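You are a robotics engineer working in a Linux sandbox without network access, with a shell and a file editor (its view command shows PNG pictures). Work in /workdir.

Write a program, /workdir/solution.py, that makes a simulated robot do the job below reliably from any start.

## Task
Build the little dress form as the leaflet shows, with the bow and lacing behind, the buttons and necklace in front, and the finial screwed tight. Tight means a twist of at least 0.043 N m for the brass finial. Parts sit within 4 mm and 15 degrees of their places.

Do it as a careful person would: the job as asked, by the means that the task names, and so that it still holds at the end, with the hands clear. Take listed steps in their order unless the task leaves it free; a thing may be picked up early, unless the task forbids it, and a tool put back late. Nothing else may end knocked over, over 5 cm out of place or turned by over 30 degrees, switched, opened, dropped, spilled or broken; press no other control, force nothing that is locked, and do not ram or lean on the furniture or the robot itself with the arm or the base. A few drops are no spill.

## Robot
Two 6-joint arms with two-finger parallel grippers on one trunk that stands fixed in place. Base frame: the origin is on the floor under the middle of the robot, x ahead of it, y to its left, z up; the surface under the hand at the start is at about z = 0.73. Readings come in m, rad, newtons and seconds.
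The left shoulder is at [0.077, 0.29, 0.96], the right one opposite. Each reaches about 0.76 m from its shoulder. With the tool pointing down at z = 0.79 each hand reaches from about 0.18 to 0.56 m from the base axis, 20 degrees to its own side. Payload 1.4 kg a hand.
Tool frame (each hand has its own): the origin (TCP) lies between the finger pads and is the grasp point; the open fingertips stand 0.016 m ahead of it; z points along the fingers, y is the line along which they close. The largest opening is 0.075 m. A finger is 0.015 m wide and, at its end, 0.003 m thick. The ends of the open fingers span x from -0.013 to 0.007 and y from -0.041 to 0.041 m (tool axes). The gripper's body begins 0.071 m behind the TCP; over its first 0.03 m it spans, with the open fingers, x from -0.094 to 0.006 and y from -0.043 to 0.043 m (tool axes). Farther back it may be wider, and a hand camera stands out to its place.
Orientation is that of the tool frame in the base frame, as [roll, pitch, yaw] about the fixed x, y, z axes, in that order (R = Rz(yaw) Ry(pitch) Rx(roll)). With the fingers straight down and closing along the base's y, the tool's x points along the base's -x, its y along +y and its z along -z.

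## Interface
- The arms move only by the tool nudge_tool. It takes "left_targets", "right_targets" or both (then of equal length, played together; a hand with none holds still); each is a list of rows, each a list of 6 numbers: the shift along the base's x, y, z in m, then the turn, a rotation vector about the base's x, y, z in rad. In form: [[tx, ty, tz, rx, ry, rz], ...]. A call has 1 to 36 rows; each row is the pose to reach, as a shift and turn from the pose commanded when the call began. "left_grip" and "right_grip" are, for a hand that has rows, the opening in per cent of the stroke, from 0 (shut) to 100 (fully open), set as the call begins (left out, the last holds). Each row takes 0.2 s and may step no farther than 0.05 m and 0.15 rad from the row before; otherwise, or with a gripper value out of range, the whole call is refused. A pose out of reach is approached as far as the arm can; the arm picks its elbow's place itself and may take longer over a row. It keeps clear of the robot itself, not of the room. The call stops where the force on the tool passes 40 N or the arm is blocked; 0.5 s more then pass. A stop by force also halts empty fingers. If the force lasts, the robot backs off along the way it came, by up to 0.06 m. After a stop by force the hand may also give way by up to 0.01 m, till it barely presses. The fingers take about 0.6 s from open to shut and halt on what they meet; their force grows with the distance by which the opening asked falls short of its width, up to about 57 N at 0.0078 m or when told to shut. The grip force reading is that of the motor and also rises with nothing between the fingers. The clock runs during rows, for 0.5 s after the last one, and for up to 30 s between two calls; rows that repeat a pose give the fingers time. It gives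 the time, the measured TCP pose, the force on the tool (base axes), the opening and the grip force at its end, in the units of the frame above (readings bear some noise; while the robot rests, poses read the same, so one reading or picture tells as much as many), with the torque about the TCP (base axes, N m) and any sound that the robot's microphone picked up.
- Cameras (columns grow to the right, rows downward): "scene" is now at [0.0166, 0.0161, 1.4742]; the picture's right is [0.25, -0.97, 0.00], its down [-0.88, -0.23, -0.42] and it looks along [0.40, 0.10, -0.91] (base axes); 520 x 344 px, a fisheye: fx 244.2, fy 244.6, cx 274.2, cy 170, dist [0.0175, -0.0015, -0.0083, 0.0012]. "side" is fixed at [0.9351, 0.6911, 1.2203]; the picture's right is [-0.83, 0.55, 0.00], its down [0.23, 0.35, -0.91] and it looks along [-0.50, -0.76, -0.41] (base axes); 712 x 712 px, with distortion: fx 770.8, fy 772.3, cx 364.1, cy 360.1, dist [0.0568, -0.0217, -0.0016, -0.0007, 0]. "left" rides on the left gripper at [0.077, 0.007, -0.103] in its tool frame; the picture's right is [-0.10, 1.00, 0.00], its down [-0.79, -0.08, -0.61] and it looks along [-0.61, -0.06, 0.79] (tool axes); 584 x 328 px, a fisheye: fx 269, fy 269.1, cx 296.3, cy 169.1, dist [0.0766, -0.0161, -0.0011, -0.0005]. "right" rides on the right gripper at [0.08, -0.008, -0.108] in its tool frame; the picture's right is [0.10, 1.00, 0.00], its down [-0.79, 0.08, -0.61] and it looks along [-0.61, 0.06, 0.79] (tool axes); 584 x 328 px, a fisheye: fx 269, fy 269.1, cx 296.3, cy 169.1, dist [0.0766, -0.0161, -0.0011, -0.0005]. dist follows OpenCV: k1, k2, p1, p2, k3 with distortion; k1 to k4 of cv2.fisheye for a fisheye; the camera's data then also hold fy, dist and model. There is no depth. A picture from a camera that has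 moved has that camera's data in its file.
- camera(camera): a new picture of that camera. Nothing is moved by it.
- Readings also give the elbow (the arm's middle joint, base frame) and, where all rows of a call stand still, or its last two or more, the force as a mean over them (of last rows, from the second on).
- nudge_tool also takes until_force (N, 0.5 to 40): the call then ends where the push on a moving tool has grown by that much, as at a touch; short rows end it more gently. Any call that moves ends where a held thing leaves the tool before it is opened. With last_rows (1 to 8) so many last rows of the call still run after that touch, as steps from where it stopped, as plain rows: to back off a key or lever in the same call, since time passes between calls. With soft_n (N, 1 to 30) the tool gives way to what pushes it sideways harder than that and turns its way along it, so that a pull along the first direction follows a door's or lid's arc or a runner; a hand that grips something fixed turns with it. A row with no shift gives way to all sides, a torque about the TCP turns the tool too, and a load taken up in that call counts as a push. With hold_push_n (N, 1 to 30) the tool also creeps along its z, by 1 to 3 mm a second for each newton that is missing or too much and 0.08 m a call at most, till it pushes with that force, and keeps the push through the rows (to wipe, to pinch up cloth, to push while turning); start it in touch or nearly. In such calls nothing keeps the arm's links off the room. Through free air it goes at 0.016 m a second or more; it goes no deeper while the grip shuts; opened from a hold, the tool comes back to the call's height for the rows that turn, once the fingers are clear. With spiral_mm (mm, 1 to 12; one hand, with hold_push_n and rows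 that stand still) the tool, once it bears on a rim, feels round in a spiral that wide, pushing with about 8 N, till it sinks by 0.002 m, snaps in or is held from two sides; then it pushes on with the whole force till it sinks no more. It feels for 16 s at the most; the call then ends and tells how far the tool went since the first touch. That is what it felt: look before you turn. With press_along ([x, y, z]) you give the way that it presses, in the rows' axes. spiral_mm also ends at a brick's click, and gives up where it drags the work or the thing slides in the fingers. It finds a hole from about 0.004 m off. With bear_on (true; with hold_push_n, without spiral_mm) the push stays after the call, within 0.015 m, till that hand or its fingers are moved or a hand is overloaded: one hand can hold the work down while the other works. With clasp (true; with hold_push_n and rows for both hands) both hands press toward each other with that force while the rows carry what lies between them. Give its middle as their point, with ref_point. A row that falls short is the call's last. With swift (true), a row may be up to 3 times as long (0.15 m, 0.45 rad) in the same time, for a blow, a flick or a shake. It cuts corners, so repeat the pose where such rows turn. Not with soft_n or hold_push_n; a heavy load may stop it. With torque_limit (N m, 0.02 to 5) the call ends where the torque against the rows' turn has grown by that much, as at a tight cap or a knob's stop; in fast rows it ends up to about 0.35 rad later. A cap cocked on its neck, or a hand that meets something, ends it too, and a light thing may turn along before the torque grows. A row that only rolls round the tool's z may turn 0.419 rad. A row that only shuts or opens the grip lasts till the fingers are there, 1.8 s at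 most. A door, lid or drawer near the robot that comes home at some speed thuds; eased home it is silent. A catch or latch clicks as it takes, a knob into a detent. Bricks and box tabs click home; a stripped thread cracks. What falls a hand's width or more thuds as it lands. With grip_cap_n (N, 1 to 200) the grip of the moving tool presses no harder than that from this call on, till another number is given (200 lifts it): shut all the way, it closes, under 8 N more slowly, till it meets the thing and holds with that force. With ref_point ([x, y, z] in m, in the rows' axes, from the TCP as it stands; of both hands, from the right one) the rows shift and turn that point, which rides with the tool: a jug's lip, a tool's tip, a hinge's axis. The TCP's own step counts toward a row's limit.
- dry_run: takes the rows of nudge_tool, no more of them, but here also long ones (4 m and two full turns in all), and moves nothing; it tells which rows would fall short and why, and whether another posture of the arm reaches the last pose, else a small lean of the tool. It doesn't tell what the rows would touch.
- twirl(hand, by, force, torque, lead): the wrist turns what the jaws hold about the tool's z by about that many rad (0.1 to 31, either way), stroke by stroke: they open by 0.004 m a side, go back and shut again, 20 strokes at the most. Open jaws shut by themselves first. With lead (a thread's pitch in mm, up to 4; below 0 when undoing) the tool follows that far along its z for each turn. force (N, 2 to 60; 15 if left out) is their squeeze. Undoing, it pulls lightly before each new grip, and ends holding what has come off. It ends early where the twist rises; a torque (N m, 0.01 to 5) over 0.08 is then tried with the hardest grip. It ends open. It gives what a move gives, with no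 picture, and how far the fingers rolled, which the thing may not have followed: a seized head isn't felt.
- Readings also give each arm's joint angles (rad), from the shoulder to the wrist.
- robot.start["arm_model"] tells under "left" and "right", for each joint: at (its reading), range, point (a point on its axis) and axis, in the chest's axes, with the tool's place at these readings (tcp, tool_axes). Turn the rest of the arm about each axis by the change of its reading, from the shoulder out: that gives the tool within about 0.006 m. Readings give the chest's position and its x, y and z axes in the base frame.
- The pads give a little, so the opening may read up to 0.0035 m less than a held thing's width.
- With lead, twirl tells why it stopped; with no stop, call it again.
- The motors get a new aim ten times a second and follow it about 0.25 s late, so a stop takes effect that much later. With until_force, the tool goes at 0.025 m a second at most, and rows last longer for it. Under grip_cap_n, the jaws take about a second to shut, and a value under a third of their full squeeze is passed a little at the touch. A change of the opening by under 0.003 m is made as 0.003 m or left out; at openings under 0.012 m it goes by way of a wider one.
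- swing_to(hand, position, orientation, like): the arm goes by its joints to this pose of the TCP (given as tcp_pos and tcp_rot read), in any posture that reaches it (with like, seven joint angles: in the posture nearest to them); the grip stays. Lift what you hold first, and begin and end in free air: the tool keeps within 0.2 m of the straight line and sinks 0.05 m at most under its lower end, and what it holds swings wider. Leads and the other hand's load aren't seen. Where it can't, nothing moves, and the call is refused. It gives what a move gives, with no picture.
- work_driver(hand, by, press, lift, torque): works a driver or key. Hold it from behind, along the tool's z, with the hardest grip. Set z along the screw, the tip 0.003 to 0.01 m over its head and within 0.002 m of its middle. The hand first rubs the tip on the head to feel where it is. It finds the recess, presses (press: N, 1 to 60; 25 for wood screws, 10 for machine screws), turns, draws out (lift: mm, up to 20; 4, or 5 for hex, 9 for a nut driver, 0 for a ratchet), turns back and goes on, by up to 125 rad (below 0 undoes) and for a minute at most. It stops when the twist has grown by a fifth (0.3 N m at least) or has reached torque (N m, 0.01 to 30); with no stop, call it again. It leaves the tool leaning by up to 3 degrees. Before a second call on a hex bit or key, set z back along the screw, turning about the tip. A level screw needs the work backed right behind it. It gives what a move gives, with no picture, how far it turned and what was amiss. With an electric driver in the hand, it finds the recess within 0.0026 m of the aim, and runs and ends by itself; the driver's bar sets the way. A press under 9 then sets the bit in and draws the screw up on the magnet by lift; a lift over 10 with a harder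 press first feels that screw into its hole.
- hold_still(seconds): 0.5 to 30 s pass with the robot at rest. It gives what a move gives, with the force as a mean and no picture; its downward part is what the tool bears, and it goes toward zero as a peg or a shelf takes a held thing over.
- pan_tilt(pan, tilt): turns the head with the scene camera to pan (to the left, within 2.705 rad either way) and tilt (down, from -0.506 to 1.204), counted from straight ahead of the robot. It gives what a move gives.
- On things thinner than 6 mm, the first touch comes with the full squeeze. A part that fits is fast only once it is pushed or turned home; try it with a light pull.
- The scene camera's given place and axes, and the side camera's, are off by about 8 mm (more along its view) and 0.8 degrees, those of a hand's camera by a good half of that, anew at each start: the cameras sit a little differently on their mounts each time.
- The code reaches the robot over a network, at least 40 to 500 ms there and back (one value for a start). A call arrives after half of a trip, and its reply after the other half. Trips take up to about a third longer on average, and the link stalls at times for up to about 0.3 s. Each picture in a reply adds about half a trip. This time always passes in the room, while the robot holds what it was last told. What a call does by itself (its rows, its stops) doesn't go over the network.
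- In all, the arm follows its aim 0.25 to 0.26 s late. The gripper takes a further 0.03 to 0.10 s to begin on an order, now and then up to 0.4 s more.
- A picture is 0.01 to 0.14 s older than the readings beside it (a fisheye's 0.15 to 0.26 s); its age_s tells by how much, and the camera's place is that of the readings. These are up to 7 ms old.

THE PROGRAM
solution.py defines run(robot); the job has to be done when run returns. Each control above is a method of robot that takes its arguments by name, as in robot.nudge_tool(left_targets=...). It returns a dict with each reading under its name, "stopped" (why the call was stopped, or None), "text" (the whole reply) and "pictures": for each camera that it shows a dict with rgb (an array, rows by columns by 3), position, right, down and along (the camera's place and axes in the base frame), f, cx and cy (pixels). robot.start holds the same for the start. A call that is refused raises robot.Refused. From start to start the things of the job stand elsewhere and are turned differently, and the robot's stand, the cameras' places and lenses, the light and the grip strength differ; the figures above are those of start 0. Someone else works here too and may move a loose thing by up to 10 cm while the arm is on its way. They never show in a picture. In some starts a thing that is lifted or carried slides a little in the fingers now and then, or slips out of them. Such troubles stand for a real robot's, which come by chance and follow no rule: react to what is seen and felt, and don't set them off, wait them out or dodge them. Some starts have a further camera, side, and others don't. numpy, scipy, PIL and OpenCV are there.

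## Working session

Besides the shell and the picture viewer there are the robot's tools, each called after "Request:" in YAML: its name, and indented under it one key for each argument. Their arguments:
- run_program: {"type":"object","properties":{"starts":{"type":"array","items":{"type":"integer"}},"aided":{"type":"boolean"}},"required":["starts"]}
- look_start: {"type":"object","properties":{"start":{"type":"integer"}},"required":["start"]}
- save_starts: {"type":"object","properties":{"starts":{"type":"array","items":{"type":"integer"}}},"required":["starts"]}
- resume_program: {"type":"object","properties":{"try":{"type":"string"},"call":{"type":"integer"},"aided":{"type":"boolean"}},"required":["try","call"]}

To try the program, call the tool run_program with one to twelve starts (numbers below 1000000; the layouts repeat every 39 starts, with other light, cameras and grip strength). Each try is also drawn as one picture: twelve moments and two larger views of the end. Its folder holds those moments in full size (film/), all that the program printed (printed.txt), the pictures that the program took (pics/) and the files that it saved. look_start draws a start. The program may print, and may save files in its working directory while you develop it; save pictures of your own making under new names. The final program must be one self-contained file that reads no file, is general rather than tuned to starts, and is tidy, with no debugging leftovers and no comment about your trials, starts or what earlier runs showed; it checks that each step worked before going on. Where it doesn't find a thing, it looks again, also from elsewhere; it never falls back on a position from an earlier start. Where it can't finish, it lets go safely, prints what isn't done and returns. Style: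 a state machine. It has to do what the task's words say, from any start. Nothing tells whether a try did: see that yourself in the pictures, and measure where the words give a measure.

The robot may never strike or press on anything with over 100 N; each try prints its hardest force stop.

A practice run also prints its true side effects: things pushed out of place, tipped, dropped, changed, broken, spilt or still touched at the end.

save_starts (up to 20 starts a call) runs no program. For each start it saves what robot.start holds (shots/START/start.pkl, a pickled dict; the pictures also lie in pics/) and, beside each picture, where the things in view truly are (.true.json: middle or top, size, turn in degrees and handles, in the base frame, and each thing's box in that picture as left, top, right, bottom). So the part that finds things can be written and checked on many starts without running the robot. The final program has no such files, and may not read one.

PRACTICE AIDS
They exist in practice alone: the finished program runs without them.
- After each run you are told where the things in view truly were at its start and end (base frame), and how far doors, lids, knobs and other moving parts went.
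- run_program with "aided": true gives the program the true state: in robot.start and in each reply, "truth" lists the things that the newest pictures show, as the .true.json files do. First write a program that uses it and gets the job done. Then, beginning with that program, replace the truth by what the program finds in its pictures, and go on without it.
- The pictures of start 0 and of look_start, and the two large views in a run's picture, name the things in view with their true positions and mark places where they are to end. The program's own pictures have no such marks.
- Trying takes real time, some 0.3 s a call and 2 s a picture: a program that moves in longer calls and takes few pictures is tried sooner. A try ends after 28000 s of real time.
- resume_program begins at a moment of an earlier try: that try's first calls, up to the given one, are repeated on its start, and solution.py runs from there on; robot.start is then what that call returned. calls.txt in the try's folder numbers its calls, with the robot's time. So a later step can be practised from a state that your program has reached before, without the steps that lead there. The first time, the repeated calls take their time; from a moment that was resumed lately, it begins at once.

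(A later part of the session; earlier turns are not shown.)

```bash
cd /workdir && wc -l src/*.py && cat src/80_plans.py
```

```text
   112 src/10_geometry.py
   118 src/20_kinematics.py
   132 src/30_shapes.py
    34 src/32_tables.py
    38 src/34_parts.py
   173 src/40_belief.py
   403 src/50_vision.py
   253 src/55_search.py
   169 src/60_room.py
   143 src/70_rig.py
    87 src/75_views.py
   293 src/80_plans.py
   372 src/85_handling.py
   231 src/88_finial.py
   197 src/90_builder.py
  2755 total
# ---------------------------------------------------------------------------------------
# Grasps, and the choice of a move.
# ---------------------------------------------------------------------------------------

GRIP_POINT = np.array([0.0, 0.0, 11.5 * MM])
LIFT = 0.04
WORK_GAP = 4.5 * MM
ROUND_STEP = 15 * DEG
# At what height a part's body is gripped, and its width there, in mm.
BODY_GRIPS = {"column": (17, 26), "hip": (10, 57), "corset": (12, 36), "bust": (20, 56),
              "neck": (11, 22.5), "finial": (8.5, 17.5)}
# Over how many round steps the hand has to be able to turn a part at its seat.
SWEEP_STEPS = {"neck": 7, "finial": 8}
EASY_ENOUGH = 0.12
# The fingers may meet a peg this much askew, at the cost of that share of ease.
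SKEWS = {way * skew * DEG: share for skew, share in ((0, 1.0), (10, 0.3), (20, 0.1), (30, 0.04))
         for way in (-1, 1)}
# The tilts of a hand that grasps from above; the flattest ones reach farthest.
TILTS = np.r_[-60:50:5, 50:66:1.5, 70] * DEG

# A way to hold a part: the least and most width that the shut fingers may read, their opening
# before that, the turns about its axis that make no odds, and tool poses in its frame.
Hold = namedtuple("Hold", "name kind widths opening turns grasps")
Move = namedtuple("Move", "ease hold hand turn grasp spot")
BY_PEG, BY_BODY, ANYHOW = range(3)


def turns_by(step):
    return spin(np.arange(0, 2 * np.pi - 0.01, step))


def hold_on(name, kind, width, step, grasps):
    opening = min(width + (12 if name == "finial" else 19) * MM, STROKE)
    grasps, balls = grasps @ shift(-GRIP_POINT), hand_balls(opening)
    clear = (part_gap(name, np.eye(4), carry(grasps, balls[:, :3])) - balls[:, 3]).min(-1) > 0.5 * MM
    widths = width * np.array([0.5 if kind == BY_PEG else 0.8, 1.25]) + 1 * MM
    return Hold(name, kind, widths, opening, turns_by(2 * np.pi if name in FACED else step), grasps[clear])


def standing_hold(name):
    """From above, by the peg, or by the body of a part that has none."""
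    headings, tilts = grid(np.arange(4 if name in FACED else 1) * np.pi / 2, TILTS)
    tools = tool_turn(headings, tilts)
    if name in ROUND:
        height, width = MM * np.array(BODY_GRIPS[name])
        grasps = shift(height * UP + 3 * MM * tools[:, :3, 2] * (1, 1, 0)) @ tools
        return hold_on(name, BY_BODY, width, ROUND_STEP, grasps)
    by_tips = shift(np.outer(np.interp(tilts, [52 * DEG, 56 * DEG], [0, -2 * MM]), UP))
    grasps = shift((HEIGHT[name] + 8.6 * MM) * UP) @ tools @ by_tips
    return hold_on(name, BY_PEG, 2 * PEG[0] * MM, np.pi / 2, grasps)


def lying_hold(name):
    """Across the body, so that the hand can stand the part up; a finial also by its ends."""
    height, width = MM * np.array(BODY_GRIPS[name])
    tools = tool_turn(*grid([-np.pi / 2, np.pi / 2] if name in FACED else [0.0], np.arange(-120, 121, 7.5) * DEG))
    grasps = shift(height * UP) @ tools @ shift(4 * MM * (name in FACED) * UP)
    if name == "finial":
        by_ends = shift(HEIGHT[name] / 2 * UP) @ spin(np.array([-0.5, 0.5]) * np.pi, (1, 0, 0))
        grasps = np.concatenate([grasps, shift(4 * MM * UP) @ grasps[abs(grasps[:, 2, 2]) < 0.5], by_ends])
    return hold_on(name, BY_BODY, width, ROUND_STEP, grasps)


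STANDING = {name: standing_hold(name) for name in ORDER}
LYING = {name: lying_hold(name) for name in BODY_GRIPS}


def any_hold(belief, name):
    """From any side through the middle of a part as it rests now; it may turn in the fingers."""
    frame, points = belief.value[name], SHAPES[name].edges[:, :3]
    middle = carry(frame, HEIGHT[name] / 2 * UP)
    tools = shift(middle + 1 * MM * UP) @ tool_turn(*grid(np.arange(24) * ROUND_STEP, np.arange(-30, 61, 10) * DEG))
    grasps = invert(frame) @ tools @ shift(-GRIP_POINT)
    widths = 2 * abs(carry(invert(grasps), points)[..., 1]).max(-1)
    opening = min(np.median(widths) + 14 * MM, STROKE)
    least = 1.3 * SHAPES[name].rows[:2, 2].min()
    return Hold(name, ANYHOW, (least, opening - 3 * MM), opening, np.eye(4)[None], grasps[widths < opening - 7 * MM])


def raised(frame, height):
    return shift(height * UP) @ frame


def drawn_back(hold, tools, distance):
    """Where the hand comes from to take a part: from above, or else along its fingers."""
    return tools @ shift(-distance * UP) if hold.kind == ANYHOW else raised(tools, distance)


def below(name):
    return ORDER[ORDER.index(name) - 1]


def work_room(belief, hand, hold):
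    close = built(belief) if hold.kind == ANYHOW else [below(hold.name)] if hold.name in ROUND else []
    return Room(belief, hand, hold.opening, close, without=[hold.name], other=False)


def ease_of(belief, hand, hold, tools):
    """From 0 (not at all) to 1: how well an arm can work at each tool pose and on its way there."""
    room = work_room(belief, hand, hold)
    q, gaps = room.fits(tools, WORK_JOINT_ROOM)
    ease, free = np.zeros(gaps.shape), gaps > WORK_GAP
    tools = tools[free]
    q_above, gaps_above = room.fits(drawn_back(hold, tools, LIFT), WORK_JOINT_ROOM)
    joints = np.minimum(room.joint_room(q[free]), room.joint_room(q_above))
    tilt = np.arctan2(-tools[:, 2, 0], -tools[:, 2, 2])
    ease[free] = ((joints / 0.35).clip(0, 1) * ((gaps_above - WORK_GAP) / 0.02).clip(0, 1)
                  / (1 + ((tilt - 0.5) / 0.8) ** 2 + (tools[:, 2, 1] / 0.3) ** 2))
    return ease


def grasp_ease(belief, hand, hold, frames, wanted=True, sweep=1):
    """The ease of each wanted grasp on a part in each pose, and the turn that gives it."""
    wanted = np.broadcast_to(wanted, len(hold.grasps))
    table = np.zeros(frames.shape[:-2] + (len(hold.turns), len(wanted)))
    tools = frames[..., None, None, :, :] @ hold.turns[:, None] @ hold.grasps[wanted]
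    table[..., wanted] = ease_of(belief, hand, hold, tools)
    table = ndimage.minimum_filter1d(table, sweep, axis=-2, mode="wrap")
    return table.max(-2), hold.turns[table.argmax(-2)]


def pick_ease(belief, hand, hold):
    """Like grasp_ease, for a part where it is now; a loose peg turns to fit the fingers."""
    skews = SKEWS if hold.kind == BY_PEG else {0: 1.0}
    askew = spin(np.array(list(skews), float))
    ease, turns = grasp_ease(belief, hand, hold, belief.place(hold.name) @ askew)
    ease = ease * np.array(list(skews.values()))[:, None]
    best = ease.argmax(0)
    return ease.max(0), askew[best] @ turns[best, np.arange(len(best))]


def is_built(belief, name):
    return name in belief.value and belief.root(name) == "foot"


def built(belief):
    return [name for name in ORDER if is_built(belief, name)]


def seat_of(belief, name):
    """Where a part belongs: upright on the one below it, turned like that one and the foot."""
    under = belief.place(below(name))
    yaw = yaw_of(under) + np.clip(wrap(yaw_of(belief.place("foot")) - yaw_of(under)), -2 * DEG, 2 * DEG)
    return shift(carry(under, HEIGHT[below(name)] * UP)) @ spin(yaw)


def built_up_to(belief, name):
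    """A copy of the belief in which it is this part's turn."""
    future = belief.copy()
    for each in ORDER[len(built(belief)):ORDER.index(name)]:
        future.put(each, shift(HEIGHT[below(each)] * UP), np.zeros(6), below(each))
    return future


def seat_ease(future, hand, name):
    return grasp_ease(future, hand, STANDING[name], seat_of(future, name), sweep=SWEEP_STEPS.get(name, 1))[0]


def way_out(belief, name):
    """The level shift that a part on the board needs before it can be lifted past the built hoops."""
    away = (carry(belief.place(name), HEIGHT[name] / 2 * UP) - belief.place("foot")[:3, 3]) * (1, 1, 0)
    if not is_built(belief, "large hoop") or belief.value[name][2, 3] > PART_TOP:
        return np.zeros(3)
    return unit(away) * max(RADIUS["large hoop"] + RADIUS[name] + 8 * MM - length(away), 0.0)


def best_move(moves):
    move = max(moves, key=lambda each: each.ease, default=None)
    return move if move and move.ease > 0 else None


def direct_move(belief, name):
    """The best way to take a part straight to its seat when it is its turn, or None."""
    future, hold, moves = built_up_to(belief, name), STANDING[name], []
    if way_out(future, name).any() or is_lying(belief.value[name]) or belief.value[name][2, 3] > PART_TOP:
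        return None
    for hand in SIDE:
        here, turns = pick_ease(future, hand, hold)
        ease = here * seat_ease(future, hand, name)
        best = ease.argmax()
        moves.append(Move(ease[best], hold, hand, turns[best], hold.grasps[best], None))
    return best_move(moves)


def free_spots(belief, name, count, random):
    """Upright poses on the board, within reach and with room round them, turned at random."""
    half = BAIZE_HALF - RADIUS[name] - 5 * MM
    x, y, yaw = random.uniform(np.r_[-half, 0], np.r_[half, 2 * np.pi], (12 * count, 3)).T
    spots = belief.place("board") @ shift(np.c_[x, y, 0 * x]) @ spin(yaw)
    places = spots[:, :3, 3]
    free = np.min([length((places - arm_base(side))[:, :2]) for side in SIDE.values()], 0) < 0.62
    for other in belief.parts():
        if other != name:
            size = RADIUS["large hoop"] + 0.015 if other == "foot" else RADIUS[other]
            free &= length((places - belief.place(other)[:3, 3])[:, :2]) > size + RADIUS[name] + 0.02
    return spots[free][:count]


def leaning_poses(name):
    """Poses on the edge of its underside from which a part drops upright when it is let go."""
    depth = SHAPES[name].rows[0, 2]
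    leans = np.arctan2(2 * depth, HEIGHT[name]) * np.array([-0.55, -0.28, 0, 0.28, 0.55])
    frames = spin(leans, (1, 0, 0))
    return shift(np.outer(-carry(frames, SHAPES[name].edges[:, :3])[..., 2].min(-1), UP)) @ frames


def onward_ease(belief, name, spots):
    """How easily a part could be taken to its seat from each of some spots."""
    future, ease = built_up_to(belief, name), np.zeros(len(spots))
    for hand in SIDE:
        seat = seat_ease(future, hand, name)
        there = grasp_ease(future, hand, STANDING[name], spots, seat > 0.5 * seat.max())[0]
        ease = np.maximum(ease, (there * seat).max(-1))
    return ease


def move_to(belief, hold, spots, worth):
    """The best move that takes a part to one of some spots, each of which has a worth; or None."""
    moves = []
    for hand in SIDE if worth.any() else ():
        here, turns = pick_ease(belief, hand, hold)
        there, spot_turns = grasp_ease(belief, hand, hold, spots, here > 0)
        ease = here * there * worth[:, None]
        spot, best = np.unravel_index(ease.argmax(), ease.shape)
        moves.append(Move(ease[spot, best], hold, hand, turns[best], hold.grasps[best],
                          spots[spot] @ spot_turns[spot, best]))
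    return best_move(moves)


def halt_worth(belief, hold, halts, spots, worth):
    """How well a part could be taken from each of some halts to the spots, by way of others if need be."""
    tables = [(grasp_ease(belief, hand, hold, halts)[0],
               (grasp_ease(belief, hand, hold, spots)[0] * worth[:, None]).max(0)) for hand in SIDE]
    worth = np.zeros(len(halts))
    for _ in range(3):
        worth = np.max([(ease * np.maximum(onward, 0.3 * (ease * worth[:, None]).max(0))).max(1)
                        for ease, onward in tables], 0)
    return worth


def staging_move(belief, name, random):
    """The best way to put a part where it can be taken to its seat from, or else halfway there."""
    frame = belief.value[name]
    lying = is_lying(frame)
    hold = (LYING if lying else STANDING)[name]
    count = 100 if len(hold.turns) > 4 else 600
    spots = free_spots(belief, name, count * (1 + 2 * (lying and name in FACED)), random)
    worth = onward_ease(belief, name, spots)
    spots, worth = spots[worth > 2 * EASY_ENOUGH], worth[worth > 2 * EASY_ENOUGH]
    if lying:
        spots = spots @ random.choice(leaning_poses(name), len(spots))
    move = move_to(belief, hold, spots, worth)
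    if move or not len(spots):
        return move
    halts = free_spots(belief, name, 2 * count, random)
    unturned = np.arange(len(halts)) % 2 == 0
    if lying:
        lowest = carry(frame, SHAPES[name].edges[:, :3])[:, 2].min()
        rest = shift(-np.r_[carry(frame, HEIGHT[name] / 2 * UP)[:2], lowest]) @ frame
        halts = halts @ np.where(unturned[:, None, None], rest, random.choice(LYING_POSES[name], len(halts)))
    worth = halt_worth(belief, hold, halts, spots, worth)
    move = move_to(belief, hold, halts, worth)
    if move or name in CAGES:
        return move
    return move_to(belief, any_hold(belief, name), halts[unturned], worth[unturned])


def spot_aside(belief, hand, hold, unsure, random):
    """Where the hand can best put down its part, away from some places in doubt, or None."""
    name = hold.name
    spots = free_spots(belief, name, 400, random)
    worth = 0.1 + (onward_ease(belief, name, spots) if built(belief) else np.zeros(len(spots)))
    for place in unsure:
        worth *= (length(spots[:, :3, 3] - place) / (0.15 + RADIUS[name])).clip(0, 1) ** 8
    if hold is not STANDING[name]:
        rests = np.concatenate([leaning_poses(name), LYING_POSES[name]])
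        spots = spots @ random.choice(rests, len(spots)) @ random.choice(hold.turns, len(spots))
        worth = np.where(is_lying(spots), 0.02, worth)
    worth = worth * ease_of(belief, hand, hold, spots @ invert(belief.value[name]))
    return spots[worth.argmax()] if worth.any() else None


def next_move(belief, random):
    """Puts awkward parts right while the form is still low, and else fetches the next one."""
    for name in reversed(ORDER[len(built(belief)):]):
        direct = direct_move(belief, name)
        if not direct or direct.ease < EASY_ENOUGH:
            staged = staging_move(belief, name, random)
            if staged and not (direct and direct.ease > 0.7 * staged.ease):
                return staged
    return direct
```

```bash
cd /workdir && cat src/85_handling.py
```

```text
# ---------------------------------------------------------------------------------------
# Picking a part up, putting it down, and fitting it on the form.
# ---------------------------------------------------------------------------------------

# Turns of a part that make it look much the same from afar.
LOOK_ALIKES = {name: [spin(np.pi)] for name in FACED} | {
    "column": [spin(-30 * DEG), spin(30 * DEG)], "finial": [shift(HEIGHT["finial"] * UP) @ spin(np.pi, (1, 0, 0))]}
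SEATED = sigmas(0.4, 0.15, 0.4, 30)
THREAD_LENGTH = 6 * MM


class Lost(Setback):
    """A part has to be looked for again."""

    def __init__(self, name, why="isn't where it was expected"):
        super().__init__(f"the {name} {why}")
        self.name = name


def is_seen(name, views):
    return any(name in view.seen and view.seen[name].support > 0.6 for view in views)


def least_support(name, views):
    """How well the least sure of the views that should show a part bears its pose out."""
    return min((view.seen[name].support for view in views if name in view.seen and view.seen[name].points > 14),
               default=1.0)


def allow_slide(belief, name, factor):
    belief.loosen(name, factor * np.array([MM, 0, MM, 0.3 * DEG, 2.5 * DEG, 0.3 * DEG]), GRIP_POINT)


def home_of(belief, name):
    """The pose of a built part on the one below it, if it sits right."""
    return raised(spin(yaw_of(belief.value[name])), HEIGHT[below(name)])


def loosen_form(belief, factor):
    """Allows for the built parts having shifted within their play; it takes more to shift the foot."""
    for name in built(belief)[:len(ORDER) - 1]:
        sigma = factor * sigmas(0.03, 0, 0, 0.03) if name == "foot" else sigmas(0.1, 0, 0.15, 0.7)
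        belief.loosen(name, factor * sigma)


def release_form(belief):
    """A form that is let go stands straight again under its own weight."""
    for name in built(belief)[1:]:
        belief.fade(name, home_of(belief, name), np.array([0.7, 0.7, 1.0, 0.4, 0.4, 1.0]))
    loosen_form(belief, 1.0)


def fit_again(belief, name, views):
    """Fits a part anew with more doubt if a view doesn't bear it out; keeps what fits better."""
    for factor in (4, 10):
        before = least_support(name, views)
        if before > 0.6:
            return
        trial, names = belief.copy(), [name]
        if belief.parent[name] in SIDE:
            allow_slide(trial, name, factor)
        elif belief.parent[name] in ORDER:
            loosen_form(trial, factor)
            names = built(belief)
        else:
            trial.loosen(name, factor * sigmas(1, 0, 0, 0 if name == "neck" else 1.5))
        again = [copy.copy(view) for view in views]
        for view in again:
            view.seen = view.seen | fit_edges(trial, view, names)
        if least_support(name, again) > max(before + 0.15, 0.7):
            belief.restore(trial)
            views[:] = again


def confirm(belief, name, views):
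    """Makes sure that at least one of some views shows a part, and that all agree with the loads."""
    for each in dict.fromkeys([name, *filter(None, (belief.held(view.hand) for view in views))]):
        fit_again(belief, each, views)
    if not is_seen(name, views):
        raise Lost(name)
    return views


def look_at(rig, name, eyes):
    return confirm(rig.belief, name, [rig.look(hand) for hand in eyes])


def reconsider(belief, name, view):
    """Takes another pose for a loose part if a close view bears it out clearly better."""
    def refitted(turn):
        trial = belief.copy()
        trial.put(name, belief.value[name] @ turn, sigmas(2.5, 1.5, 6, 0 if name == "neck" else 8), "board")
        seen = fit_edges(trial, view, [name])
        return seen[name].closeness if name in seen else 0.0, trial

    if name not in view.seen:
        return False
    now, (closeness, trial) = view.seen[name], refitted(np.eye(4))
    best = trial if now.support < 0.75 and closeness > max(now.closeness + 0.1, 0.45) else None
    least = max(now.closeness, closeness, 0.35) + 0.14
    for turn in LOOK_ALIKES.get(name, []) if name != "finial" or is_lying(belief.value[name]) else []:
        closeness, trial = refitted(turn)
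        if closeness > least:
            best, least = trial, closeness
    if best:
        belief.restore(best)
    return best is not None


def miss_of(belief, hand, tool):
    """By how much the grip point is off where it would be at a tool pose."""
    return carry(belief.place(hand), GRIP_POINT) - carry(tool, GRIP_POINT)


def make_way(rig, hand, tool):
    """Parks the other arm unless it is well clear of this one working at a tool pose."""
    belief = rig.belief
    own = placed_balls(belief, hand, belief.solve(hand, raised(tool, LIFT / 2)))
    if not (ball_gap(own[:, :3], placed_balls(belief, OTHER[hand])) - own[:, 3]).min() > 0.07:
        rig.park(OTHER[hand])


def close_on(rig, hand, hold):
    """Shuts the fingers on a part; on a round body gently at first, lest it shoot out of them."""
    least, most = hold.widths
    for opening in [0.0] if hold.kind == BY_PEG else [least - 1 * MM, 0.0]:
        rig.grip(hand, opening)
        if not least < rig.width(hand) < most:
            let_go(rig, hand, hold)
            raise Setback(f"the fingers missed the {hold.name}")


def let_go(rig, hand, hold):
    rig.grip(hand, hold.opening)
    if rig.width(hand) < hold.opening - 4 * MM:
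        rig.grip(hand, hold.opening)


def back_off(rig, hand, margin):
    """Opens a hand that shouldn't hold anything, and lifts it if something is within the margin."""
    belief = rig.belief
    if not belief.held(hand) and (rig.holds(hand) or rig.width(hand) < 0.02):
        rig.grip(hand, max(rig.width(hand) + 12 * MM, 0.03))
    room, above = Room(belief, hand), raised(belief.place(hand), LIFT)
    now = room.gaps(belief.joints(hand))
    if now < margin and room.fits(above, 0.0)[1] > min(now, TRAVEL_GAP):
        rig.glide(hand, above)


def pick(rig, move):
    """Takes a part and lifts it."""
    belief, name, hand = rig.belief, move.hold.name, move.hand

    def tool():
        return belief.place(name) @ move.turn @ move.grasp

    make_way(rig, hand, tool())
    rig.travel(hand, belief.solve(hand, raised(tool(), LIFT)), move.hold.opening)
    belief.loosen(name, sigmas(1.5, 0, 0, 3))
    for height in (0.014, 0.0):
        view = rig.look(hand)
        if reconsider(belief, name, view):
            raise Setback(f"the {name} lies otherwise than was thought")
        confirm(belief, name, [view])
        if not work_room(belief, hand, move.hold).fits(tool(), 0.02)[1] > WORK_GAP - 2 * MM:
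            raise Setback(f"the {name} needs another grasp")
        rig.glide(hand, raised(tool(), height))
    for _ in range(3):
        look_at(rig, name, [hand])
        if length(miss_of(belief, hand, tool())) < 1.2 * MM:
            break
        rig.glide(hand, tool())
    close_on(rig, hand, move.hold)
    clear = shift(way_out(belief, name)) @ belief.place(hand)
    askew = wrap(yaw_of(move.turn), np.pi / 2) / 2 if move.hold.kind == BY_PEG else 0.0
    belief.put(name, invert(move.grasp) @ spin(-askew), np.zeros(6), hand)
    belief.loosen(name, np.array([1.2 * MM, 0.3 * MM, 1.2 * MM, 0.7 * DEG, 2 * DEG, 0.7 * DEG]), GRIP_POINT)
    belief.loosen_turn(name, abs(askew))
    rig.glide(hand, raised(clear, 5 * MM), raised(clear, LIFT), speed=0.012)
    check_load(rig, hand, [hand])


def check_load(rig, hand, eyes):
    """Finds out how the held part sits in the fingers, where it may have slid."""
    belief, name = rig.belief, rig.belief.held(hand)
    if not rig.holds(hand):
        raise Lost(name)
    allow_slide(belief, name, 1.5)
    views = [rig.look(eye) for eye in eyes]
    fit_again(belief, name, views)
    if not is_seen(name, views):
        raise Setback(f"the {name} has slid in the fingers")


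def put_down(rig, move):
    """Sets the held part on the board, at the move's spot."""
    belief, name, hand = rig.belief, move.hold.name, move.hand
    spot = invert(belief.place("board")) @ move.spot

    def tool():
        return belief.place("board") @ spot @ invert(belief.value[name])

    make_way(rig, hand, tool())
    rig.travel(hand, belief.solve(hand, raised(tool(), LIFT)))
    check_load(rig, hand, [hand])
    rig.glide(hand, raised(tool(), 8 * MM), speed=0.012)
    rig.look(hand)
    rig.glide(hand, raised(tool(), 0.3 * MM), speed=0.004)
    let_go(rig, hand, move.hold)
    if is_lying(spot):
        belief.put(name, spot, sigmas(3, 0.5, 2, 8), "board")
    else:
        rest = shift(spot[:3, 3] * (1, 1, 0)) @ spin(yaw_of(spot))
        belief.put(name, rest, sigmas(1.5 + 10 * lean_of(spot), 0.2, 0.2, 0 if name in ROUND else 3), "board")
    rig.glide(hand, raised(belief.place(hand), LIFT), speed=0.012)
    look_at(rig, name, [hand])


def socket_yaw(belief, view):
    """How the square hole in the neck's underside is turned, and how clearly it shows."""
    along, way = grid(np.linspace(-0.8, 0.8, 5), np.arange(4) * np.pi / 2)
    square = carry(spin(way), np.c_[0 * way + 1, along, 0 * way][:, None])[:, 0]
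    x, y = grid(*[np.arange(-10, 10, 0.4) * MM] * 2)
    places = belief.place("neck") @ shift(np.c_[x, y, 0 * x])
    reds = np.log(cv2.GaussianBlur(view.image[..., 0], (0, 0), 0.6) + 5)
    yaws, scores = np.arange(-45, 45, 1.5) * DEG, []
    view.aim(belief)
    for yaw in yaws:
        inner, outer = (sample(reds, view.pixels(carry(places @ spin(yaw), half * MM * square))) for half in (4, 5.9))
        scores.append(((outer - inner).mean(-1) - (outer - inner).std(-1)).max())
    return np.angle(np.sum(np.square(scores) ** 2 * np.exp(4j * yaws))) / 4, np.ptp(scores)


def show_socket(rig, hand):
    """Holds the neck's underside to the other hand's camera to learn how it is turned."""
    belief, eye = rig.belief, OTHER[hand]
    for _ in range(3):
        x, y, z, swing, tilt = rig.random.uniform(
            (0.25, -0.2, 0.85, -1.7, 1.2), (0.5, 0.2, 1.05, 0.0, 2.0), (1500, 5)).T
        tools = shift(np.c_[x, y, z]) @ tool_turn(SIDE[hand] * swing, tilt)
        rig.park(eye)
        q, gaps = Room(belief, hand).fits(tools, 0.2)
        necks = tools @ belief.value["neck"]
        wanted = unit(arm_base(SIDE[eye]) + [0.3, 0.0, 0.0] - necks[:, :3, 3])
        rig.travel(hand, q[np.argmax(gaps.clip(None, 0.06) * (1 - dot(necks[:, :3, 2], wanted)))])
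        neck = belief.place("neck")
        if watch(rig, eye, carry(neck, 6 * MM * np.array([(1, 0, -1), (-1, 0, -1), (0, 1, -1), (0, -1, -1)])),
                 lambda rays: (-rays @ neck[:3, 2]).clip(0) ** 4):
            check_load(rig, hand, [hand])
            yaw, clearness = socket_yaw(belief, rig.picture(eye))
            if clearness > 0.15:
                belief.value["neck"] = belief.value["neck"] @ spin(yaw)
                return
    raise Setback("the neck's socket can't be made out")


def turn_for_seat(belief, hand, name):
    """Of the held part's like turns, takes the one that is easiest at its seat."""
    turns = turns_by(np.pi / 2) if name == "neck" else STANDING[name].turns
    tools = seat_of(belief, name) @ turns @ invert(belief.value[name])
    ease = ease_of(belief, hand, STANDING[name], tools)
    if name == "finial":
        ease = np.min([np.roll(ease, steps) for steps in range(SWEEP_STEPS[name])], 0)
    belief.value[name] = belief.value[name] @ invert(turns[ease.argmax()])
    return ease.max() > 0


def watch_seat(rig, hand, name):
    """The hands whose cameras see a seat, once the other one has been brought to look at it."""
    belief, seat = rig.belief, seat_of(rig.belief, name)
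    tool = seat @ invert(belief.value[name])
    points = carry(seat, np.array([(0, 0, -0.012), (0, 0, 0.0), (0, 0, 0.012 if name in ROUND else 0.035)]))

    def liking(rays):
        past_finger = (1 + rays @ unit(np.cross(tool[:3, 1], UP))) ** 2 if name in ROUND else 1.0
        return past_finger * (0.25 + (rays @ tool[:3, 1]) ** 2) / (1 + ((rays[:, 2] - 0.25) / 0.35) ** 2)

    clear_of = belief.solve(hand, raised(tool, 14 * MM))
    return [hand, OTHER[hand]] if watch(rig, OTHER[hand], points, liking, [clear_of]) else [hand]


def line_up(rig, hand):
    """Brings the held part just over the peg or stud that it goes on; gives the cameras in use."""
    belief, name = rig.belief, rig.belief.held(hand)
    hover = 3.5 * MM + (8 * MM if name == "finial" else PEG_RISE)

    def tool(height):
        return raised(seat_of(belief, name), height) @ invert(belief.value[name])

    make_way(rig, hand, tool(0.0))
    rig.travel(hand, belief.solve(hand, tool(LIFT)))
    eyes = watch_seat(rig, hand, name)
    check_load(rig, hand, eyes)
    for attempt in range(6):
        rig.glide(hand, tool(hover), speed=0.008 if attempt == 0 else 0.003)
        if not rig.holds(hand):
            raise Lost(name)
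        allow_slide(belief, name, 0.4)
        views = look_at(rig, below(name), eyes)
        miss = gap(raised(seat_of(belief, name), hover), belief.place(name))
        sure = is_seen(name, views) and (attempt > 2 or least_support(name, views) > 0.6)
        if sure and length(miss[:2]) < (0.7 + 0.15 * attempt) * MM and length(miss[3:]) < 2 * DEG:
            return eyes
    raise Setback(f"the {name} can't be lined up")


def lower(rig, hand, height):
    """Lowers the held part to a height over its seat, and checks that nothing is in its way."""
    belief, name = rig.belief, rig.belief.held(hand)
    tool = raised(seat_of(belief, name), height) @ invert(belief.value[name])
    rig.glide(hand, tool, speed=0.003)
    if 2 * MM < miss_of(belief, hand, tool)[2] < 4 * MM:
        rig.glide(hand, tool, speed=0.003)
    if miss_of(belief, hand, tool)[2] > 2.5 * MM or not rig.holds(hand):
        raise Setback(f"the {name} doesn't go on")


def fit(rig, hand):
    """Puts the held part on its peg and checks that it has gone home."""
    belief, name = rig.belief, rig.belief.held(hand)
    eyes = line_up(rig, hand)
    lower(rig, hand, 6 * MM)
    lower(rig, hand, 0.7 * MM)
    let_go(rig, hand, STANDING[name])
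    release_form(belief)
    turn = spin(yaw_of(invert(belief.place(below(name))) @ belief.place(name)))
    belief.put(name, raised(turn, HEIGHT[below(name)]), sigmas(0.6, 1.5, 1.5, 0 if name == "neck" else 2),
               below(name))
    rig.glide(hand, raised(belief.place(hand), LIFT), speed=0.008)
    look_at(rig, name, eyes)
    check_home(belief, name)


def check_home(belief, name):
    """A part that doesn't sit right down on the one below it counts as loose."""
    home = home_of(belief, name)
    off = gap(home, belief.value[name])
    if off[2] > 2 * MM + THREAD_LENGTH * (name == "finial") or length(off[3:5]) > 5 * DEG:
        belief.hand_over(name, "board")
        raise Setback(f"the {name} hasn't gone home")
    if name == "finial":
        put_on_stud(belief, off[2])
    else:
        belief.pin(name, home, SEATED)


def put_on_stud(belief, thread_left):
    belief.put("finial", shift((HEIGHT["neck"] + thread_left) * UP), sigmas(0, 0.5, 0, 0), "neck")


def find_on_form(rig, name):
    """Looks from several sides for a missing part at or over its seat; tells if it is there."""
    belief, eyes = rig.belief, free_hands(rig.belief)
    points = carry(seat_of(belief, name), np.outer([-0.02, HEIGHT[name] + 0.02], UP))
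    for attempt in range(3):
        hand, side = eyes[attempt % len(eyes)], spin(2.1 * attempt)[0, :3]
        watch(rig, hand, points, lambda rays: (1.2 + rays @ side) ** 2 / (1 + ((rays[:, 2] - 0.35) / 0.3) ** 2))
        view, trials = rig.look(hand), []
        for rise in np.linspace(0, PEG_RISE, 3):
            trial = belief.copy()
            loosen_form(trial, 3)
            trial.put(name, shift((HEIGHT[below(name)] + rise) * UP),
                      sigmas(1 + 200 * rise, 2, 2 + 400 * rise, 0 if name in ROUND else 6), below(name))
            seen = fit_edges(trial, view, built(trial)).get(name)
            if seen and seen.points > 20 and seen.support > 0.7 and seen.closeness > 0.45:
                trials.append((seen.closeness, trial))
        if trials:
            belief.restore(max(trials, key=lambda each: each[0])[1])
            return True
    return False
```

```bash
cd /workdir && cat src/90_builder.py src/70_rig.py
```

```text
# ---------------------------------------------------------------------------------------
# The state machine.
# ---------------------------------------------------------------------------------------

MOST_STEPS, MOST_SETBACKS, MOST_SURVEYS, MOST_TURNS, MOST_SETTLINGS = 180, 25, 4, 10, 3
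SETBACKS_A_SURVEY = 5


class Builder:
    """Each state takes one step, checks it and returns the next state; None ends the job."""

    def __init__(self, robot):
        self.robot, self.rig = robot, Rig(robot)
        self.belief = self.rig.belief
        self.move = self.sweep = self.setback = None
        self.last_places = []
        self.setbacks = self.surveys = self.retries = self.settlings = 0
        self.tumbled, self.tight, self.turns = False, False, 0.0

    def run(self):
        state = self.find_board
        for _ in range(MOST_STEPS):
            try:
                state = state()
            except Setback as setback:
                print(f"Setback: {setback}.")
                self.setback, self.setbacks = setback, self.setbacks + 1
                state = self.recover if self.setbacks <= MOST_SETBACKS else None
            if state is None:
                break
        self.finish()

    def find_board(self):
        rig, belief = self.rig, self.belief
        for pan, tilt in ((-0.15, 1.0), (0.25, 1.1), (-0.4, 0.85)):
            self.robot.pan_tilt(pan=pan, tilt=tilt)
            if find_board(belief, rig.picture("scene")) or "board" in belief.value:
                for hand in SIDE:
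                    rig.park(hand)
                    rig.grip(hand, STROKE)
                if find_board(belief, rig.picture("scene")):
                    return self.survey
        print("The board can't be found.")
        return None

    def survey(self):
        """Looks over the whole board, which also shows the arms' errors."""
        if self.surveys == MOST_SURVEYS:
            print("Not found: " + ", ".join(name for name in ORDER if name not in self.belief.value) + ".")
            return None
        self.surveys += 1
        views = survey(self.rig, work_top(self.belief, 0.03), 10)
        if calibrate(self.belief, views) < SUPPORT_NEEDED and not self.belief.parts():
            return self.find_board
        return self.take_in(views)

    def search(self):
        """Looks for a missing part round the place where it was last."""
        points = work_top(self.belief, 0.02)
        points = points[length((points - self.last_places.pop())[:, :2]) < 0.13]
        return self.take_in(survey(self.rig, points, 4))

    def take_in(self, views):
        belief = self.belief
        forget_unseen(belief, views)
        had_foot = "foot" in belief.value
        Search(belief, views).find(self.tumbled, 0.5 - 0.05 * max(self.surveys - 1, 0))
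        self.tumbled = True
        for view in views:
            track(belief, view)
        if "foot" in belief.value and not had_foot:
            foot = belief.value["foot"]
            belief.value["foot"] = foot @ spin(wrap(yaw_of(foot), np.pi / 2) - yaw_of(foot))
        return self.decide

    def decide(self):
        belief = self.belief
        whole = len(belief.parts()) == len(ORDER)
        if len(free_hands(belief)) < len(SIDE):
            self.retries += 1
            return self.fit if whole and self.move.spot is None and self.retries < 3 else self.put_aside
        if not whole:
            return self.search if self.last_places else self.survey
        self.surveys, self.last_places = 0, []
        if is_built(belief, "finial"):
            return self.inspect if self.tight else self.take_finial
        self.move = next_move(belief, self.rig.random)
        if self.move is None:
            raise Lost(ORDER[len(built(belief))], "is out of reach as it seems to lie")
        return self.fetch

    def fetch(self):
        self.retries = 0
        pick(self.rig, self.move)
        return self.fit if self.move.spot is None else self.stage

    def stage(self):
        put_down(self.rig, self.move)
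        return self.decide

    def put_aside(self):
        """Frees the hand of a part that can't go on the way it is held."""
        spot = spot_aside(self.belief, self.move.hand, self.move.hold, self.last_places, self.rig.random)
        if spot is None:
            raise Setback(f"there is no place for the {self.move.hold.name}")
        self.move = self.move._replace(spot=spot)
        return self.stage()

    def fit(self):
        hand, name = self.move.hand, self.move.hold.name
        if name == "neck":
            show_socket(self.rig, hand)
        if not turn_for_seat(self.belief, hand, name):
            return self.put_aside
        if name == "finial":
            self.sweep, self.turns = start_thread(self.rig, hand), 0.0
            return self.screw
        fit(self.rig, hand)
        return self.decide

    def take_finial(self):
        self.sweep = Sweep(self.rig)
        self.sweep.come(0.0)
        self.sweep.take(0.0)
        return self.screw

    def screw(self):
        self.turns += self.sweep.span / (2 * np.pi)
        left = min(THREAD_LENGTH - PITCH * self.turns, thread_left(self.belief) - 0.25 * MM)
        self.tight = stroke(self.sweep, careful=left < 0.45 * MM)
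        if self.tight or self.turns > MOST_TURNS:
            self.sweep.leave()
            return self.inspect
        self.sweep.take(0.0)
        return self.screw

    def inspect(self):
        """Looks with both hands whether the form stands straight and untwisted."""
        rig, belief = self.rig, self.belief
        self.sweep = Sweep(rig)
        self.sweep.hover(0.0)
        if read_twist(rig, OTHER[self.sweep.hand]) is None:
            raise Setback("the hoops can't be made out")
        look_at(rig, "finial", [self.sweep.hand])
        return self.straighten if faults_of(belief, 3 * MM) and self.settlings < MOST_SETTLINGS else None

    def straighten(self):
        settle(self.sweep, yaw_of(invert(self.belief.place("foot")) @ self.belief.place("neck")))
        self.settlings += 1
        return self.inspect

    def recover(self):
        """Forgets what is no longer known after a setback, and gets the hands clear."""
        rig, belief = self.rig, self.belief
        lost = {self.setback.name} if isinstance(self.setback, Lost) else set()
        lost |= {belief.held(hand) for hand in SIDE if belief.held(hand) and not rig.holds(hand)}
        for name in lost:
            self.last_places.append(belief.place(name)[:3, 3])
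            belief.forget(name)
        for hand in SIDE:
            back_off(rig, hand, LIFT if lost else TRAVEL_GAP)
        for hand in free_hands(belief):
            rig.park(hand, make_way=False)
        if lost:
            return self.examine
        if self.setbacks % SETBACKS_A_SURVEY or len(free_hands(belief)) < len(SIDE):
            return self.decide
        loosen_form(belief, 4)
        return self.survey

    def examine(self):
        """Looks whether a part that was lost at the form is on it."""
        belief, count = self.belief, len(built(self.belief))
        name = ORDER[min(count, len(ORDER) - 1)]
        if count and name not in belief.value:
            near = length((self.last_places[-1] - belief.place("foot")[:3, 3])[:2]) < 0.03
            if near and find_on_form(self.rig, name):
                check_home(belief, name)
        return self.decide

    def finish(self):
        """Puts down what is still held, takes the hands clear and says what isn't done."""
        belief = self.belief
        steps = [self.put_aside] * (len(free_hands(belief)) < len(SIDE))
        steps += [lambda hand=hand: self.rig.park(hand) for hand in SIDE if "board" in belief.value]
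        for step in steps:
            try:
                step()
            except Setback as setback:
                print(f"Setback: {setback}.")
        undone = [f"the {name} isn't fitted" for name in ORDER[1:] if not is_built(belief, name)]
        undone = undone or faults_of(belief, 4 * MM) + ["the finial isn't tight"] * (not self.tight)
        print("Not done: " + "; ".join(undone) + "." if undone else "The dress form is built.")


def run(robot):
    Builder(robot).run()
# ---------------------------------------------------------------------------------------
# The robot's controls, in terms of true poses.
# ---------------------------------------------------------------------------------------

class Setback(Exception):
    """A step didn't come out as it should."""


ROWS_A_CALL = 36
PARKED = {hand: inverse(side, shift([0.22, 0.4 * side, 1.02]) @ tool_turn(0.35 * side, 0.2))
          for hand, side in SIDE.items()}


def paced(side, path, speeds):
    """The rows of a path whose steps may be taken at these speeds (m a row), eased in and out."""
    tools = forward(side, path).tool
    marks = carry(tools, np.array([(0, 0, 0.016), (0.09, 0, -0.11), (-0.06, 0, -0.17)]))
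    went, turned = length(np.diff(marks, axis=0)).max(-1), length(gap(tools[:-1], tools[1:])[:, 3:])
    along = np.cumsum(went) - went / 2
    ends = np.minimum(along, went.sum() - along)
    speeds = np.minimum(speeds, np.sqrt(0.02 * (ends + MM)))
    speeds = np.sqrt(np.min(speeds**2 + 0.02 * abs(along[:, None] - along), 1))
    time = np.r_[0, np.cumsum(np.maximum(went / speeds, turned / 0.13) + 1e-9)]
    ticks = np.linspace(0, time[-1], 2 + int(time[-1]))[1:]
    return np.stack([np.interp(ticks, time, angles) for angles in path.T], -1)


def sense_after(sense, steps):
    """On which side of their play the joints lie after each of some steps."""
    senses = []
    for step in steps:
        sense = np.clip(sense + step / 0.004, -1, 1)
        senses.append(sense)
    return np.array(senses)


class Rig:
    def __init__(self, robot):
        self.robot, self.belief, self.reading = robot, Belief(), robot.start
        self.aims, self.blank, self.random = {}, {}, np.random.default_rng(0)
        for hand, side in SIDE.items():
            posture = Posture(self.angles(hand), np.zeros(6), self.width(hand))
            self.belief.move_arm(hand, posture)
            self.aims[hand] = forward(side, posture.q).tool
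        for hand in SIDE:
            self.blank[hand] = View(hand, robot.start["pictures"][hand], self.belief.posture)
            self.blank[hand].aim(self.belief)

    def angles(self, hand):
        return np.array(self.reading[f"{hand}_joint angles"])[JOINTS_READ]

    def width(self, hand):
        return self.reading[f"{hand}_width"]

    def holds(self, hand):
        return self.width(hand) > 4.5 * MM and self.reading[f"{hand}_finger_force"] > 12

    def picture(self, source):
        picture = self.robot.camera(camera=source)["pictures"][source]
        if source not in SIDE:
            axes = np.stack([picture[key] for key in ("right", "down", "along")], -1)
            self.belief.put("scene camera", pose(rot(rotvec(axes)), picture["position"]),
                            sigmas(8, 12, 0.8, 0.8))
        return View(source, picture, self.belief.posture)

    def look(self, hand, skip=()):
        """Takes a picture and corrects the belief by it."""
        view = self.picture(hand)
        view.seen = track(self.belief, view, skip)
        return view

    def command(self, hand, tools, opening=None, trail=None):
        """One call that takes the tool, as the robot reckons it, through some poses."""
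        orders = {f"{hand}_targets": gap(self.aims[hand], tools).tolist()}
        if opening is not None:
            orders[f"{hand}_grip"] = float(np.clip(100 * opening / STROKE, 0, 100))
        try:
            self.reading = self.robot.nudge_tool(**orders)
        except self.robot.Refused as refusal:
            raise Setback(f"a move was refused: {refusal}") from refusal
        for each, before in list(self.belief.posture.items()):
            q = self.angles(each)
            steps = [q - before.q]
            if each == hand and trail is not None and len(trail) > 3 and not self.reading["stopped"]:
                steps = np.diff(np.vstack([before.q, trail]), axis=0) + (q - trail[-1]) / len(trail)
            self.belief.move_arm(each, Posture(q, sense_after(before.sense, steps)[-1], self.width(each)))
        self.aims[hand] = tools[-1]
        if self.reading["stopped"]:
            self.aims[hand] = forward(SIDE[hand], self.angles(hand)).tool
            raise Setback(f"the {hand} arm stopped: {self.reading['stopped']}")

    def make_up(self, hand, share):
        """Lets the next move make up for a share of what the arm has stayed behind its aim."""
        now = forward(SIDE[hand], self.angles(hand)).tool
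        self.aims[hand] = nudged(self.aims[hand], share * gap(self.aims[hand], now))

    def follow(self, hand, path, speeds, opening=None, rest=1):
        """Moves an arm along true joint angles, from where it is, and lets it come to rest."""
        side, now = SIDE[hand], self.belief.posture[hand]
        rows = paced(side, path, np.broadcast_to(speeds, len(path))[1:])
        senses = sense_after(now.sense, np.diff(np.vstack([path[0], rows]), axis=0))
        read = rows - self.belief.joint_error(hand, rows, senses, abs(rows - path[0]))
        read = np.vstack([read] + [read[-1:]] * rest)
        for part in np.array_split(read, -(-len(read) // ROWS_A_CALL)):
            self.command(hand, forward(side, part).tool, opening, part)

    def travel(self, hand, goal, opening=None, margin=TRAVEL_GAP):
        """Takes an arm to these joint angles on a free way, with the other one out of it."""
        width = max(self.width(hand), opening or 0)
        room = Room(self.belief, hand, width)
        path = room.path(goal, margin) if room.gaps(goal) > 0 else None
        if path is None and not self.is_parked(OTHER[hand]):
            self.park(OTHER[hand], make_way=False)
            room = Room(self.belief, hand, width)
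            path = room.path(goal, margin)
        if path is None:
            raise Setback(f"the {hand} arm has no free way")
        self.follow(hand, path, np.clip(0.9 * room.gaps(path), 0.008, 0.045), opening)
        self.make_up(hand, 0.5)

    def glide(self, hand, *tools, speed=0.008, opening=None, rest=1):
        """Moves the tool in straight lines through some true poses."""
        corners = [self.belief.place(hand), *tools]
        line = np.concatenate([tool_line(a, b) for a, b in zip(corners, corners[1:])])
        path = np.vstack([self.belief.joints(hand), self.belief.solve(hand, line)])
        if not np.all(joint_room(path) > -0.05):
            raise Setback(f"the {hand} arm can't reach")
        self.make_up(hand, 0.9 * np.exp(-len(line) / 6))
        self.follow(hand, path, speed, opening, rest)

    def grip(self, hand, opening):
        self.command(hand, self.aims[hand][None], opening)

    def is_parked(self, hand):
        return abs(self.belief.joints(hand) - PARKED[hand]).max() < 0.15

    def park(self, hand, make_way=True):
        if self.is_parked(hand):
            return
        if make_way or Room(self.belief, hand).path(PARKED[hand]) is not None:
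            self.travel(hand, PARKED[hand])
```

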